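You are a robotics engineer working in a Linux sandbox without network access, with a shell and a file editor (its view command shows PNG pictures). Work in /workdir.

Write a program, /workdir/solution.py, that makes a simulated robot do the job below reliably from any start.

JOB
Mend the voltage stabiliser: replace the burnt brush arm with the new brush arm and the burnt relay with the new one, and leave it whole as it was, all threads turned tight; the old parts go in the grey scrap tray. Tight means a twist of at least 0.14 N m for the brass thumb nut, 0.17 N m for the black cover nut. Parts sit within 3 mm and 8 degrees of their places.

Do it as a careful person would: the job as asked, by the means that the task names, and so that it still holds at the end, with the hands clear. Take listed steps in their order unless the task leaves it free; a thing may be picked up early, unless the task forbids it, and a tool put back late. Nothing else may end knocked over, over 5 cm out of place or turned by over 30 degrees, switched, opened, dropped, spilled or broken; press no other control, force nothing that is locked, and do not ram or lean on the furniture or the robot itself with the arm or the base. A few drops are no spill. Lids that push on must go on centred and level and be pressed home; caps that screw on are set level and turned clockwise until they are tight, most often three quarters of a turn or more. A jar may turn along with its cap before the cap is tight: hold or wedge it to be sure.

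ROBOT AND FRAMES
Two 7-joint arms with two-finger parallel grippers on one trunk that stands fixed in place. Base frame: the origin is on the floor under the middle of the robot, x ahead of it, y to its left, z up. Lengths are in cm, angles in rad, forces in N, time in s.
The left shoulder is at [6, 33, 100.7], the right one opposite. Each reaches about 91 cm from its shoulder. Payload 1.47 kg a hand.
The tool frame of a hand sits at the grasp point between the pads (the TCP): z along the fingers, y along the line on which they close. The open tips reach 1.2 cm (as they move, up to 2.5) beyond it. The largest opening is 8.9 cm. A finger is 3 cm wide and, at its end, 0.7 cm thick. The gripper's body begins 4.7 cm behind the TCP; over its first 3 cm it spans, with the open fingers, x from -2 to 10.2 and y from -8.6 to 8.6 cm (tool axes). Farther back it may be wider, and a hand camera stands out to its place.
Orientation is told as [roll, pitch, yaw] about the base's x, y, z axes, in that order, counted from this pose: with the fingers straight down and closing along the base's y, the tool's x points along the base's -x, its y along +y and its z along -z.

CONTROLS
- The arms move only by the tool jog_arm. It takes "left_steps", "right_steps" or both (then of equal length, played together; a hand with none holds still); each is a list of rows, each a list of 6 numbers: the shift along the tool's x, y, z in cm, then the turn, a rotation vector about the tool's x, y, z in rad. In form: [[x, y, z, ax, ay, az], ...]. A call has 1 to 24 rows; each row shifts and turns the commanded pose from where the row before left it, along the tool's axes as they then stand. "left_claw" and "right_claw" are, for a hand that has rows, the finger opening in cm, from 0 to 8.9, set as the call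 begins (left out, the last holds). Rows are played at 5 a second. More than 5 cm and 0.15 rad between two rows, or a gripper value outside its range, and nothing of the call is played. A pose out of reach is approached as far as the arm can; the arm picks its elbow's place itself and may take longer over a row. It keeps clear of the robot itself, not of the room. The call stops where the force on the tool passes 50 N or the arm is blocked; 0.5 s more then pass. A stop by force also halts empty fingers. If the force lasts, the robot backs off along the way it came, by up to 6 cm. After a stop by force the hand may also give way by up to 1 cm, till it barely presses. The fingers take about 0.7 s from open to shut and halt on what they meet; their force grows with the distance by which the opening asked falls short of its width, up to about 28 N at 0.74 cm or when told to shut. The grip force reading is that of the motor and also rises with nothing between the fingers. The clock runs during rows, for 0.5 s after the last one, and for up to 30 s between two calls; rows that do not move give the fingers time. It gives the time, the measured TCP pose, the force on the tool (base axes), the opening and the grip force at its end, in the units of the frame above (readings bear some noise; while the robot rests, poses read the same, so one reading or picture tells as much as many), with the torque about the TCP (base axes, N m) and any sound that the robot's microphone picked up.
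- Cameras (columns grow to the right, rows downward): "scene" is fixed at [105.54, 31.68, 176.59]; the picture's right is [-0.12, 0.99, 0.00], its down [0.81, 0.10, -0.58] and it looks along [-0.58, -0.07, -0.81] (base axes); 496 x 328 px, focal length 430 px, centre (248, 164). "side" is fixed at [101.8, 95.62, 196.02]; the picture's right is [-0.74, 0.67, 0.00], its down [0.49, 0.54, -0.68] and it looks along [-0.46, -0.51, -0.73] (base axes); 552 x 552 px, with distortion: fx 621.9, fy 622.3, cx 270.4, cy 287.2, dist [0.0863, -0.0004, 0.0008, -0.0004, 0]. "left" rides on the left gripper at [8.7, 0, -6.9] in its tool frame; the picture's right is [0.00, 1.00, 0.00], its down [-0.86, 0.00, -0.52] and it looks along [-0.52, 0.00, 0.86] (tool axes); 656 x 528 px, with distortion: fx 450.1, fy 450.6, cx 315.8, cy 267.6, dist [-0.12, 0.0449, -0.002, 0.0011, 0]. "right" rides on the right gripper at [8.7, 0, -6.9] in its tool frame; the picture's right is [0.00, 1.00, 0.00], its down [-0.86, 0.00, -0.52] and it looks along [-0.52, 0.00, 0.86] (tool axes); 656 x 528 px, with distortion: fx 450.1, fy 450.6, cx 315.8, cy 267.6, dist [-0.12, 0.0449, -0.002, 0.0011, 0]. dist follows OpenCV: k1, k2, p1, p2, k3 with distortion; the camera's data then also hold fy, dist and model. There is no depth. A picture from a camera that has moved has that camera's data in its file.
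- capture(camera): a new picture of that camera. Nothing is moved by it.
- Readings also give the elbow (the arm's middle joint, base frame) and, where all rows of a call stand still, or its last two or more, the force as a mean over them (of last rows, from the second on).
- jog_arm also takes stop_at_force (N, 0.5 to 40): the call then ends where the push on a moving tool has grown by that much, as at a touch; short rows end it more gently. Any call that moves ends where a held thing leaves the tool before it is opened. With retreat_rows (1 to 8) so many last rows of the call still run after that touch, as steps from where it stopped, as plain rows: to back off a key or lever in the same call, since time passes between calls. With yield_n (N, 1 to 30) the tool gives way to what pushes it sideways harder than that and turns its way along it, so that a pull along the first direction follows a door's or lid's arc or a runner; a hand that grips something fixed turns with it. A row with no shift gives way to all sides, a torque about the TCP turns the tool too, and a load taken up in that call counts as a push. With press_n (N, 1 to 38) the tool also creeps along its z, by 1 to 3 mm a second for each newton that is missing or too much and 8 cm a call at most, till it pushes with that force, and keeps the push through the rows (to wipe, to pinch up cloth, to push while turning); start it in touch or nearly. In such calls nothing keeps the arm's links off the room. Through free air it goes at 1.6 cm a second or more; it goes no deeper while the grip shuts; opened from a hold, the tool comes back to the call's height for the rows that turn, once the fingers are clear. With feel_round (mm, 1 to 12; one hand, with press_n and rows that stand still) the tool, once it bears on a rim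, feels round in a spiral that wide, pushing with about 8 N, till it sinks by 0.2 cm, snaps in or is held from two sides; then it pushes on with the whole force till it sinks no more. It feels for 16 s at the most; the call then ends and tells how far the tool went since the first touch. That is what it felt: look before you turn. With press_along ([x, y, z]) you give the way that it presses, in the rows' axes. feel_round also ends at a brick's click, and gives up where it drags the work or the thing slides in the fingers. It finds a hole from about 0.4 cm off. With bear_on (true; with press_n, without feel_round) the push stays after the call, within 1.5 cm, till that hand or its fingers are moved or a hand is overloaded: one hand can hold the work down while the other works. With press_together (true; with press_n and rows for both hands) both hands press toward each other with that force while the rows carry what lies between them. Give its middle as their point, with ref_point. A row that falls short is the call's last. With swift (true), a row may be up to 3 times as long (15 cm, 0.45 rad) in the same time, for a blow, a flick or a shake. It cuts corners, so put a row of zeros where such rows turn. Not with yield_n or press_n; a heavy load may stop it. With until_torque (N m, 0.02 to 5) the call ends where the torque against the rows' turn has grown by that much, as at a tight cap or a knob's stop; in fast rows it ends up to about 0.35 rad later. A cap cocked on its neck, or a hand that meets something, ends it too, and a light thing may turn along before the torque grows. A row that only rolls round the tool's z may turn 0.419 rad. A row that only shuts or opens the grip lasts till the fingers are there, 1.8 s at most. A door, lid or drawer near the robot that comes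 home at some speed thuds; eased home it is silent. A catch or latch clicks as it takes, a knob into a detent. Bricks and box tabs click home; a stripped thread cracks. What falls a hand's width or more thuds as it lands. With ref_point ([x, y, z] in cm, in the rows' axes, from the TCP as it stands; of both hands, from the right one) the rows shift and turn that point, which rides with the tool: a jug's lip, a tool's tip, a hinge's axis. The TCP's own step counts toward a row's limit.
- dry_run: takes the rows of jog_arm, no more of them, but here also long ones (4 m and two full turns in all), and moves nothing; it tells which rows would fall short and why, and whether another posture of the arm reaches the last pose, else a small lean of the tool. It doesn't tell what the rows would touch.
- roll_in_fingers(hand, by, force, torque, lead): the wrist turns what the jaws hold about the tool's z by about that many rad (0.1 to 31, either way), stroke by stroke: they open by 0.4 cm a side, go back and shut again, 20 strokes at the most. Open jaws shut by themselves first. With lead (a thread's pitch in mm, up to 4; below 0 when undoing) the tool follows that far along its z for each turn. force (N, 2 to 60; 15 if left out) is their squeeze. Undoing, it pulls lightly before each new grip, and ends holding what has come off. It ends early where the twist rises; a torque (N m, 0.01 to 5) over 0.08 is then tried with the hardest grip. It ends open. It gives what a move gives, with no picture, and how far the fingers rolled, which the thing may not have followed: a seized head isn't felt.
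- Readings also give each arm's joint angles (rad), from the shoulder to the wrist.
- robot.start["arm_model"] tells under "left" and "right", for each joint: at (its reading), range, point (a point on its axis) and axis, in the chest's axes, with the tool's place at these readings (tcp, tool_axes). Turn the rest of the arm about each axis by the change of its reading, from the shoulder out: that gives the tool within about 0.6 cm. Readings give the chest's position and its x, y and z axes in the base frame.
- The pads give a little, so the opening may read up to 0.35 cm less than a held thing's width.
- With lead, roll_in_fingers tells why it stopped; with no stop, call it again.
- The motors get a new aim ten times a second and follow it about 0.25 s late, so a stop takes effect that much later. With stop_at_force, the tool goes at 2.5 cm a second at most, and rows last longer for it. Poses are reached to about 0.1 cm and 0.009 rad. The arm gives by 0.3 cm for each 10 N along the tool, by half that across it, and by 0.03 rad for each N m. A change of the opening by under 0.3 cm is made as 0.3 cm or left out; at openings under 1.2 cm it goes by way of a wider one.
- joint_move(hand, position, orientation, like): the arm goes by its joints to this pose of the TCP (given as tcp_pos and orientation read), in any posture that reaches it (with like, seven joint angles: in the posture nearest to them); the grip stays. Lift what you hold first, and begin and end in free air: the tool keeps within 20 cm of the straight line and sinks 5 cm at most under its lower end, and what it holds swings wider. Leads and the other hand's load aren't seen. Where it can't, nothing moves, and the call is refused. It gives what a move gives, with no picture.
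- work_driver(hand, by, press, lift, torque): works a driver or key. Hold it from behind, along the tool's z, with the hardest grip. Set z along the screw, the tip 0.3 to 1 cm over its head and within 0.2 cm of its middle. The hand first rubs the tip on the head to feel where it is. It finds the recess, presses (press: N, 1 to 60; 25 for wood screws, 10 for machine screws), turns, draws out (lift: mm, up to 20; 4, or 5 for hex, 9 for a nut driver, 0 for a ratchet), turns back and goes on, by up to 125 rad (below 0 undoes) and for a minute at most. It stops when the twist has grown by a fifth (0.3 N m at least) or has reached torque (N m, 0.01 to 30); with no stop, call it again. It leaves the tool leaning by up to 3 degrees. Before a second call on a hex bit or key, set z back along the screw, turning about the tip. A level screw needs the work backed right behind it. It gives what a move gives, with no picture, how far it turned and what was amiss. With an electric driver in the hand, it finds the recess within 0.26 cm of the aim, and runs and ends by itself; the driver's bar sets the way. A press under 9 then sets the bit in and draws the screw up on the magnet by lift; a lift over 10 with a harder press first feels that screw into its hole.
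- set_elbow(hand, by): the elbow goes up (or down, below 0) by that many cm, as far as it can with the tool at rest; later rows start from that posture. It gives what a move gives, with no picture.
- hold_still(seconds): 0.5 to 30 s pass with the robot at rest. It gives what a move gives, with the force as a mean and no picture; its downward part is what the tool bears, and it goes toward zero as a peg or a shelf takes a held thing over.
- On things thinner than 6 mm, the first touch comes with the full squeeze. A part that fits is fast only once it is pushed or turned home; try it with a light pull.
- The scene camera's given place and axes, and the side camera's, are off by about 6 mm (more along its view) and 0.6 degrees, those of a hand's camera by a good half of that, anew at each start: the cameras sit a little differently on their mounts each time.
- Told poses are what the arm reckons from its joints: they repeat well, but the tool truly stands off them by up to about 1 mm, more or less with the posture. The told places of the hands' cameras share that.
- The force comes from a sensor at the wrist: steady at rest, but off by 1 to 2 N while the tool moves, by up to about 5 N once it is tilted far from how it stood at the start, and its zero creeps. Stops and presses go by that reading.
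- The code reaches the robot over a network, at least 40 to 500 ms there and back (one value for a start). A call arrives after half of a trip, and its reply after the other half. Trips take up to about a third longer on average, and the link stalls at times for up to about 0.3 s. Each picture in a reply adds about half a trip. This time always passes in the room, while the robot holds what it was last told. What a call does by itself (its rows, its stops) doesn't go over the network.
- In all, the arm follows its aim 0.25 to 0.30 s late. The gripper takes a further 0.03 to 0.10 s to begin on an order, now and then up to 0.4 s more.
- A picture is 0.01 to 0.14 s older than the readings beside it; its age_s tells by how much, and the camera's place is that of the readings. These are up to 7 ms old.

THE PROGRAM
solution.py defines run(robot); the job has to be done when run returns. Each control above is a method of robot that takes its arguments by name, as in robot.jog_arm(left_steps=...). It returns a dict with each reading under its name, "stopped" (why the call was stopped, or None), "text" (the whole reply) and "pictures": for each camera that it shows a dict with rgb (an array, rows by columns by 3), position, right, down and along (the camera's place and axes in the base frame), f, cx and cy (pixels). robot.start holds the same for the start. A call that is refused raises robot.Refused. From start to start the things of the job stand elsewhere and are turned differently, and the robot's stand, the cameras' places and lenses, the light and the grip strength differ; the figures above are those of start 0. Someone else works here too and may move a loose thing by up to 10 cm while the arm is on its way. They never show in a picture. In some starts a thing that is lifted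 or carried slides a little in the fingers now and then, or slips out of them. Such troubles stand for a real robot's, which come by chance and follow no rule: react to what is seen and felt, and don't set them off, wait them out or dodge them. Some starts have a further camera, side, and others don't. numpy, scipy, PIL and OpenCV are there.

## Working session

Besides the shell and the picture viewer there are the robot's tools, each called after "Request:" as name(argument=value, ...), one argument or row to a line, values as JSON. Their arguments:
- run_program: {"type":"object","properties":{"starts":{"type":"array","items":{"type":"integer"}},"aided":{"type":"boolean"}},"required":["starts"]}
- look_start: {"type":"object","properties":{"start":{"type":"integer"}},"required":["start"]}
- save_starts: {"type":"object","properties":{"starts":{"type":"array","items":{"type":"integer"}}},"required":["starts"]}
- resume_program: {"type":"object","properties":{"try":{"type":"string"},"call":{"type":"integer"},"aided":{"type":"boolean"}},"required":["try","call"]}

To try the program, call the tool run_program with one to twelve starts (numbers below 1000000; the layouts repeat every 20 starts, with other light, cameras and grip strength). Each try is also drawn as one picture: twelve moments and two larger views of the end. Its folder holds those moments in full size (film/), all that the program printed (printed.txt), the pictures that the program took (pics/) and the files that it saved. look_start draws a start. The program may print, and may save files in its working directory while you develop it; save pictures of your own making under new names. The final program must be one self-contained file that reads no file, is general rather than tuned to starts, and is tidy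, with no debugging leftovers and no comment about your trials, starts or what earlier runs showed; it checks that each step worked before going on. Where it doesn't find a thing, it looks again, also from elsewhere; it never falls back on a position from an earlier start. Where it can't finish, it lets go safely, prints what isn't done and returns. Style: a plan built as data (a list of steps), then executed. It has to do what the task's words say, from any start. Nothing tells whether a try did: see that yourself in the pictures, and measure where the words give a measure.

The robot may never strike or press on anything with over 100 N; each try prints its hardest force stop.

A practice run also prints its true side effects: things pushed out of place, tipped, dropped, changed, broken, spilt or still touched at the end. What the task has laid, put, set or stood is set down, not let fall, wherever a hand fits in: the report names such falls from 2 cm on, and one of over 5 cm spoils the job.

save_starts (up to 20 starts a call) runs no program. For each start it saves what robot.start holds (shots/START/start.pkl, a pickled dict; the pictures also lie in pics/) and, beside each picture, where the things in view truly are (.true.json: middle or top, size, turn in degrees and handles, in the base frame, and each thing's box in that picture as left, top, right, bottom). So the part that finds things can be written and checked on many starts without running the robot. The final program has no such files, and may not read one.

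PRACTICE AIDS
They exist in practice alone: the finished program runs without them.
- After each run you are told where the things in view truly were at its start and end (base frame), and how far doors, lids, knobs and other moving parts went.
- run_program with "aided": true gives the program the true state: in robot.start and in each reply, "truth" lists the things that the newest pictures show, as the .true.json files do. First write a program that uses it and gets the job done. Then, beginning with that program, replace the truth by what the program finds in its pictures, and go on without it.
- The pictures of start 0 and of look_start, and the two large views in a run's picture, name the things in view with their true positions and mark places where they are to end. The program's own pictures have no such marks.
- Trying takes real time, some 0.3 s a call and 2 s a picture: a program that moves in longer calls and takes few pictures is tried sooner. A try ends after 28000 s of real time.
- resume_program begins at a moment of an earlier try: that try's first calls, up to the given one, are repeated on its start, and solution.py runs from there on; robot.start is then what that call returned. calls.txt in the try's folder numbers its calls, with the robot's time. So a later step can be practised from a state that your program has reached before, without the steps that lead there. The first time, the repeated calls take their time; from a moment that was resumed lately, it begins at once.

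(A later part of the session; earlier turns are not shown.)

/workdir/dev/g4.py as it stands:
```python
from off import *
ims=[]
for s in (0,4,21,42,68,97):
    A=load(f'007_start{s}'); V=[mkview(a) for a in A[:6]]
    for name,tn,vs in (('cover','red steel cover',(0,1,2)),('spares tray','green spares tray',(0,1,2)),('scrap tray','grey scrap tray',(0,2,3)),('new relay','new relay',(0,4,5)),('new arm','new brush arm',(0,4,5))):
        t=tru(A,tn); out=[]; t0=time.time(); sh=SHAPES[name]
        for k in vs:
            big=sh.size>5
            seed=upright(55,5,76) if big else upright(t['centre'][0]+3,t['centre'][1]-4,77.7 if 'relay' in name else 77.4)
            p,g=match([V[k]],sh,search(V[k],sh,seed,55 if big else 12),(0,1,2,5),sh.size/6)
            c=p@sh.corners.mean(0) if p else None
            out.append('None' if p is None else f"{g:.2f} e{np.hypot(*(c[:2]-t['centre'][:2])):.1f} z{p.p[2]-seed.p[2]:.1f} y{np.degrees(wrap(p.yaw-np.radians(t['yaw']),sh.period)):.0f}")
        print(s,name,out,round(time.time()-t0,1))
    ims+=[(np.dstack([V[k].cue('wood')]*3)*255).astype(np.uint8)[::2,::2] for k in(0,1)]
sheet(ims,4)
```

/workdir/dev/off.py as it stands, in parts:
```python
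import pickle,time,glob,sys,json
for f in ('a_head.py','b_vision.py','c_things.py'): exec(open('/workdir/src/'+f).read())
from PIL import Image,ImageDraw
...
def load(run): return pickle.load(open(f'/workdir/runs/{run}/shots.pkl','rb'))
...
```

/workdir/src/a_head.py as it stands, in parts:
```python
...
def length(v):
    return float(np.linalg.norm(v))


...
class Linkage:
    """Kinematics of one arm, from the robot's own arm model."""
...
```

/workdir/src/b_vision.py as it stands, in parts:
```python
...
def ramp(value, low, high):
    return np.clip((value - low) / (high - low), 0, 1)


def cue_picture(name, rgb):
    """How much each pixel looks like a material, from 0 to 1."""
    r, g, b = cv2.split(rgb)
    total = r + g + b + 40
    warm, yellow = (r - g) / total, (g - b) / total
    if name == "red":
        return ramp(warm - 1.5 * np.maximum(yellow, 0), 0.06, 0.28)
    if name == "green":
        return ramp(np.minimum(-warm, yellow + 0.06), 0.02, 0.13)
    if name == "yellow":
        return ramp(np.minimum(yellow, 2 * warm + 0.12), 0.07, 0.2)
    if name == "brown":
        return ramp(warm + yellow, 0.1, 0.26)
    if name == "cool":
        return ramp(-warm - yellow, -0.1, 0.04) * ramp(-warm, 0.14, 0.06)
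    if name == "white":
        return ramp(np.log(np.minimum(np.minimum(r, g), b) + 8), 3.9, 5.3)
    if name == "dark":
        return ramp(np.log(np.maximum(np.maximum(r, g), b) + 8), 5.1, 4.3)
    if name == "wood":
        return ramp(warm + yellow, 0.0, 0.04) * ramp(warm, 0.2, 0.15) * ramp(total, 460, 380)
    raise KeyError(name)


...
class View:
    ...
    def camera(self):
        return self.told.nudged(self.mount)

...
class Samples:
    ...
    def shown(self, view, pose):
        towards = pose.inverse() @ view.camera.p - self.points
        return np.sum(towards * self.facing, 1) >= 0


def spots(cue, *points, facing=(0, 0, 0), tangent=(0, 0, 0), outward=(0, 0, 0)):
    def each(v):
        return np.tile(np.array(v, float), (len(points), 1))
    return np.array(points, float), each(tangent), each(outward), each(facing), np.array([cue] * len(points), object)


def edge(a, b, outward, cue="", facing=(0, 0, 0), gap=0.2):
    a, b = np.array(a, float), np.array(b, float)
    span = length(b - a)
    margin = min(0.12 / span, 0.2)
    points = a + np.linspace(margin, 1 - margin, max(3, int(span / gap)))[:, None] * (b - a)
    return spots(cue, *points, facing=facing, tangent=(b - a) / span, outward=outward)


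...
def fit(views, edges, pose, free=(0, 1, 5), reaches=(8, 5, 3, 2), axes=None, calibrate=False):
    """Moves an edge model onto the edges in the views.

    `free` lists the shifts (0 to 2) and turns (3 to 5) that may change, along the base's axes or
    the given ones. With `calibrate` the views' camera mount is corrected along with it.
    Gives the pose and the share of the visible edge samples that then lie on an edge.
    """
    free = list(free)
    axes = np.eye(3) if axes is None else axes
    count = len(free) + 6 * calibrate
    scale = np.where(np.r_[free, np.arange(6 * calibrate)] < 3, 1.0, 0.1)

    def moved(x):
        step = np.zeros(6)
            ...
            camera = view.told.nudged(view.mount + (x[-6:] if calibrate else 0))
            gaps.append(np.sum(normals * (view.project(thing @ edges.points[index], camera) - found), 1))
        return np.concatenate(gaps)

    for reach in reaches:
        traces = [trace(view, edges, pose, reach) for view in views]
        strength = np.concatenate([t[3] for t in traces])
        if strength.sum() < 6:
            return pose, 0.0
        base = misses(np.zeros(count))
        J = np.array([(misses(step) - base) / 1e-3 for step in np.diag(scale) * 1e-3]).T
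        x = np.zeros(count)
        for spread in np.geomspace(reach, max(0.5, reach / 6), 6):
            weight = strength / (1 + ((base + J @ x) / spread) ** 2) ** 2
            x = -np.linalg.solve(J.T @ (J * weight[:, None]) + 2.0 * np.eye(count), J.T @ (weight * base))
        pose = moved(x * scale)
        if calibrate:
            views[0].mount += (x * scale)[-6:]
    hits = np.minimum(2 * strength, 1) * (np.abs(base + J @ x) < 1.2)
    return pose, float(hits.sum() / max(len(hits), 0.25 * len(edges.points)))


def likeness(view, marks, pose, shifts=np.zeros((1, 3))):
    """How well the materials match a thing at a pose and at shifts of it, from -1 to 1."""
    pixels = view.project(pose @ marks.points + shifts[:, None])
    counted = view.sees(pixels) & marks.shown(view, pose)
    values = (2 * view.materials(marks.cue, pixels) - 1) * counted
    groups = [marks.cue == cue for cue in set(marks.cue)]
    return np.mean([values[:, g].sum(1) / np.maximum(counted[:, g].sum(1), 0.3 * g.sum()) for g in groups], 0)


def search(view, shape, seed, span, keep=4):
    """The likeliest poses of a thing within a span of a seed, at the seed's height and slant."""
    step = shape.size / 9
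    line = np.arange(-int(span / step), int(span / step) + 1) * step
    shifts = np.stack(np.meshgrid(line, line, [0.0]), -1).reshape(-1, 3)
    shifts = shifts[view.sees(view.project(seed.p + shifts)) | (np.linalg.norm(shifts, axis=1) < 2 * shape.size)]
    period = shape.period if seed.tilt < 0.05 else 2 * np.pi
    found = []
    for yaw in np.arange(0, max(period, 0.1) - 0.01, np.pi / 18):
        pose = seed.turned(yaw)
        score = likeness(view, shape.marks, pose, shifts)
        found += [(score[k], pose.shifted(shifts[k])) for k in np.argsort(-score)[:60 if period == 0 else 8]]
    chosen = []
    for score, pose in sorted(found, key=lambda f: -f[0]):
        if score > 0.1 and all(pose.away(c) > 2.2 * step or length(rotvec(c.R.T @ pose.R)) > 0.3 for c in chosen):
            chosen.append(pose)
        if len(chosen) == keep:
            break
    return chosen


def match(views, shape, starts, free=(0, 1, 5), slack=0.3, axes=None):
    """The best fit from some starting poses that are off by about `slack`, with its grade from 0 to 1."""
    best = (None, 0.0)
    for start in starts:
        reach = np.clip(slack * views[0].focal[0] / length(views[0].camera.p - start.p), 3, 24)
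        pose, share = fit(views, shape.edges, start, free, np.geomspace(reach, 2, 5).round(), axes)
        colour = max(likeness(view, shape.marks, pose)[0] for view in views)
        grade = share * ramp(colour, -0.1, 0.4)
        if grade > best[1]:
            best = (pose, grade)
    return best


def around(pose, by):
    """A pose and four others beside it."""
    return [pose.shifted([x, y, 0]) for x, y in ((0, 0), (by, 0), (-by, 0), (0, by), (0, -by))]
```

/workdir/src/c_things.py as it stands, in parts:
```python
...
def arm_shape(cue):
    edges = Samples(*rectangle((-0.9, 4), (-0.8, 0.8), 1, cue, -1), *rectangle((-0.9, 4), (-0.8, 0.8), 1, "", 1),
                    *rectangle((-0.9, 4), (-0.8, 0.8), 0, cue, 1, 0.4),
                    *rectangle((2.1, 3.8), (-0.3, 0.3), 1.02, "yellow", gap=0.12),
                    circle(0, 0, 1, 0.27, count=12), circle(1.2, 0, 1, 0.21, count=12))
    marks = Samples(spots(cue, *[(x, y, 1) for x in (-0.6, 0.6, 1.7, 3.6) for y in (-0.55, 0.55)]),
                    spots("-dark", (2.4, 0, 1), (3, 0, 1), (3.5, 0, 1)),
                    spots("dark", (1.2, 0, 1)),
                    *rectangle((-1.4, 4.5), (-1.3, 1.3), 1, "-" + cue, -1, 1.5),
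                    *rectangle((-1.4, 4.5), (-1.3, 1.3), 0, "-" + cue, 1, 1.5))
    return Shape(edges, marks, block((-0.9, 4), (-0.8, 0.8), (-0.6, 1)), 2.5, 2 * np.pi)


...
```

```bash
cd /workdir/src; ls /workdir/runs/006_start0 /workdir/runs/006_start0/pics | head -20; head -5 /workdir/runs/006_start0/calls.txt | cut -c1-200; df -h /workdir | tail -1
python - <<'E'
s=open('b_vision.py').read()
s=s.replace('''        return ramp(np.log(np.minimum(np.minimum(r, g), b) + 8), 3.9, 5.3)''','''        return ramp(np.log(least + 8), 3.9, 5.3) * ramp(least / (most + 1), 0.45, 0.7)''')
s=s.replace('''        return ramp(np.log(np.maximum(np.maximum(r, g), b) + 8), 5.1, 4.3)''','''        return ramp(np.log(most + 8), 5.1, 4.3)''')
s=s.replace('''    warm, yellow = (r - g) / total, (g - b) / total
''','''    warm, yellow = (r - g) / total, (g - b) / total
    least, most = np.minimum(np.minimum(r, g), b), np.maximum(np.maximum(r, g), b)
''')
s=s.replace("ramp(warm + yellow, 0.0, 0.04) * ramp(warm, 0.2, 0.15)","ramp(2 * warm + yellow, -0.01, 0.04) * ramp(warm, 0.2, 0.15)")
s=s.replace('''    Gives the pose and the share of the visible edge samples that then lie on an edge.''','''    Gives the pose, the share of the visible edge samples that then lie on an edge, and the share
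    of the samples that is visible.''')
s=s.replace("return pose, 0.0\n        base","return pose, 0.0, 0.0\n        base")
s=s.replace('''    return pose, float(hits.sum() / max(len(hits), 0.25 * len(edges.points)))''','''    return pose, hits.mean(), len(hits) / sum(edges.shown(view, pose).sum() for view in views)''')
s=s.replace('''    groups = [marks.cue == cue for cue in set(marks.cue)]
    return np.mean([values[:, g].sum(1) / np.maximum(counted[:, g].sum(1), 0.3 * g.sum()) for g in groups], 0)''','''    groups = [marks.cue == cue for cue in set(marks.cue)]
    scores = [(values[:, g].sum(1) + 0.2) / (counted[:, g].sum(1) + 0.6) for g in groups]
    return (np.mean(scores, 0) + np.min(scores, 0)) / 2''')
s=s.replace("keep=4","keep=6").replace("score > 0.1 and","score > 0 and")
a=s.index("def match(")
b=s.index("def around(")
s=s[:a]+'''def match(view, shape, starts, free=(0, 1, 5), slack=0.3, seen=0.3, axes=None):
    """The best fit from some starting poses that are off by about `slack`, with its grade from 0 to 1.

    The grade drops where less than the share `seen` of the thing is in the picture.
    """
    best = (None, 0.0)
    for start in starts:
        reach = np.clip(slack * view.focal[0] / length(view.camera.p - start.p), 3, 24)
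        pose, share, visible = fit([view], shape.edges, start, free, np.geomspace(reach, 2, 5).round(), axes)
        grade = share * min(visible / seen, 1) * ramp(likeness(view, shape.marks, pose)[0], -0.2, 0.5)
        if grade > best[1] and abs(pose.p[2] - start.p[2]) < max(1.5 * slack, 1):
            best = (pose, grade)
    return best


'''+s[b:]
open('b_vision.py','w').write(s)
s=open('c_things.py').read()
s=s.replace('''                    spots("-dark", (2.4, 0, 1), (3, 0, 1), (3.5, 0, 1)),
                    spots("dark", (1.2, 0, 1)),
''','''                    spots("-dark", (2.4, 0, 1), (3, 0, 1), (3.5, 0, 1)),
''')
open('c_things.py','w').write(s)
E
cd ../dev; sed -i 's/p,g=match(\[V\[k\]\],sh,search(V\[k\],sh,seed,55 if big else 12),(0,1,2,5),sh.size\/6)/p,g=match(V[k],sh,search(V[k],sh,seed,55 if big else 12),(0,1,2,5),sh.size\/6,0.8)/' g4.py; python g4.py
python - <<'E'
from off import *
st=pickle.load(open('/workdir/shots/0/start.pkl','rb'))
K=Linkage(st['arm_model']['left'],np.array(st['chest position'])); print(K.points, K.tcp, K.sign)
E
```

```text
/workdir/runs/006_start0:
calls.txt
film
film.png
pics
printed.txt
shots.pkl
solution.py

/workdir/runs/006_start0/pics:
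155_scene.json
155_scene.png
159_left.json
159_left.png
161_left.json
161_left.png
210_left.json
210_left.png
212_left.json
212_left.png
1 3.2 s jog_arm
2 7.0 s jog_arm
3 10.7 s jog_arm
4 12.2 s jog_arm
5 16.1 s jog_arm
/dev/vda        252G  1.8G   80G   3% /
0 cover ['0.06 e77.3 z-0.1 y41', '0.88 e0.4 z-0.7 y-1', '0.94 e0.4 z1.4 y-1'] 1.2
0 spares tray ['0.92 e1.9 z-1.2 y-0', '0.84 e1.1 z-1.8 y1', '0.92 e0.5 z0.5 y-0'] 1.3
0 scrap tray ['0.80 e0.9 z-0.7 y0', '0.97 e0.5 z1.0 y-0', '0.76 e0.8 z-0.7 y0'] 1.2
0 new relay ['None', '1.00 e0.6 z-0.7 y0', '0.98 e0.6 z-0.8 y-0'] 1.4
0 new arm ['1.00 e0.7 z-0.6 y0', '1.00 e0.5 z-0.6 y0', '1.00 e0.5 z-0.6 y-0'] 2.0
4 cover ['0.10 e9.5 z-0.2 y-36', '0.95 e0.5 z0.9 y0', '1.00 e0.1 z-0.3 y0'] 1.0
4 spares tray ['0.95 e0.4 z0.0 y-0', '0.45 e4.0 z0.9 y-66', '0.90 e0.6 z-1.4 y-0'] 1.1
4 scrap tray ['0.78 e0.5 z-0.0 y0', '1.00 e0.6 z-1.1 y0', '0.73 e0.3 z-0.0 y0'] 1.1
4 new relay ['1.00 e0.4 z0.0 y0', '0.97 e0.4 z-0.1 y0', '1.00 e0.2 z-0.1 y0'] 1.6
4 new arm ['1.00 e0.5 z0.2 y0', '0.97 e0.4 z0.1 y0', '1.00 e0.2 z0.1 y0'] 2.1
21 cover ['0.03 e88.1 z-0.1 y-65', '0.69 e3.0 z0.0 y-0', '0.83 e0.7 z0.2 y0'] 1.2
21 spares tray ['0.88 e0.8 z-1.2 y0', '0.74 e1.1 z-0.8 y1', '0.86 e0.4 z-0.7 y0'] 1.5
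21 scrap tray ['0.91 e0.3 z-1.1 y-0', '0.92 e0.6 z-1.4 y1', 'None'] 1.4
21 new relay ['1.00 e0.3 z-0.7 y0', '0.96 e0.4 z-0.4 y0', '1.00 e0.4 z-0.5 y1'] 1.3
21 new arm ['1.00 e0.4 z-0.6 y1', '1.00 e0.5 z-0.3 y1', '1.00 e0.5 z-0.2 y0'] 1.9
42 cover ['0.12 e14.2 z1.3 y0', '0.74 e0.9 z-0.2 y1', '0.96 e1.9 z1.5 y0'] 0.9
42 spares tray ['0.98 e0.3 z0.1 y-0', '0.71 e0.4 z-0.3 y0', '0.87 e1.1 z0.3 y-0'] 1.1
42 scrap tray ['0.78 e1.1 z0.3 y-1', '1.00 e1.4 z0.9 y-1', '0.74 e0.3 z0.1 y-1'] 1.0
42 new relay ['0.96 e0.3 z0.1 y-1', '1.00 e0.3 z0.1 y-0', '1.00 e0.2 z0.0 y-0'] 1.4
42 new arm ['0.98 e0.2 z0.2 y-0', '1.00 e0.2 z0.2 y-0', '1.00 e0.1 z0.3 y-1'] 1.9
68 cover ['0.48 e1.1 z-0.2 y-0', '0.76 e1.9 z-0.2 y-0', '0.97 e0.5 z-0.3 y0'] 1.0
68 spares tray ['0.99 e0.2 z-0.6 y-0', '0.09 e10.8 z0.5 y-24', '0.96 e0.5 z-1.1 y-0'] 1.2
68 scrap tray ['1.00 e0.3 z-0.7 y-0', '1.00 e0.6 z-0.5 y-0', '0.73 e0.3 z-0.5 y-0'] 1.1
68 new relay ['0.94 e0.2 z-0.7 y-0', '1.00 e0.1 z-0.5 y-0', '0.99 e0.2 z-0.6 y-0'] 1.4
68 new arm ['0.96 e0.2 z-0.5 y-0', '0.43 e0.3 z-0.4 y-172', '1.00 e0.2 z-0.4 y-0'] 2.0
97 cover ['0.42 e2.2 z-0.5 y1', '0.88 e0.6 z0.2 y-0', '0.87 e1.1 z0.6 y0'] 1.2
97 spares tray ['0.75 e0.9 z-0.8 y0', '0.45 e2.0 z-0.9 y0', '1.00 e0.7 z-1.6 y0'] 1.5
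97 scrap tray ['0.12 e42.6 z-0.4 y19', '0.91 e0.6 z0.5 y0', '0.73 e0.2 z-0.5 y0'] 1.3
97 new relay ['0.95 e0.1 z-0.8 y-0', '1.00 e0.1 z-0.4 y1', '0.98 e0.1 z-0.6 y0'] 1.5
97 new arm ['0.92 e0.7 z0.2 y1', '1.00 e0.1 z-0.3 y1', '1.00 e0.1 z-0.4 y0'] 1.9
[[  6.    33.   100.7 ]
 [  6.    33.   100.7 ]
 [  5.9   24.62 128.78]
 [  7.88  29.28 130.17]
 [ 20.77  61.92 131.43]
 [ 20.77  61.92 131.43]
 [ 23.39  69.05 121.73]] [ 23.38  69.06 106.75] -1.0
```

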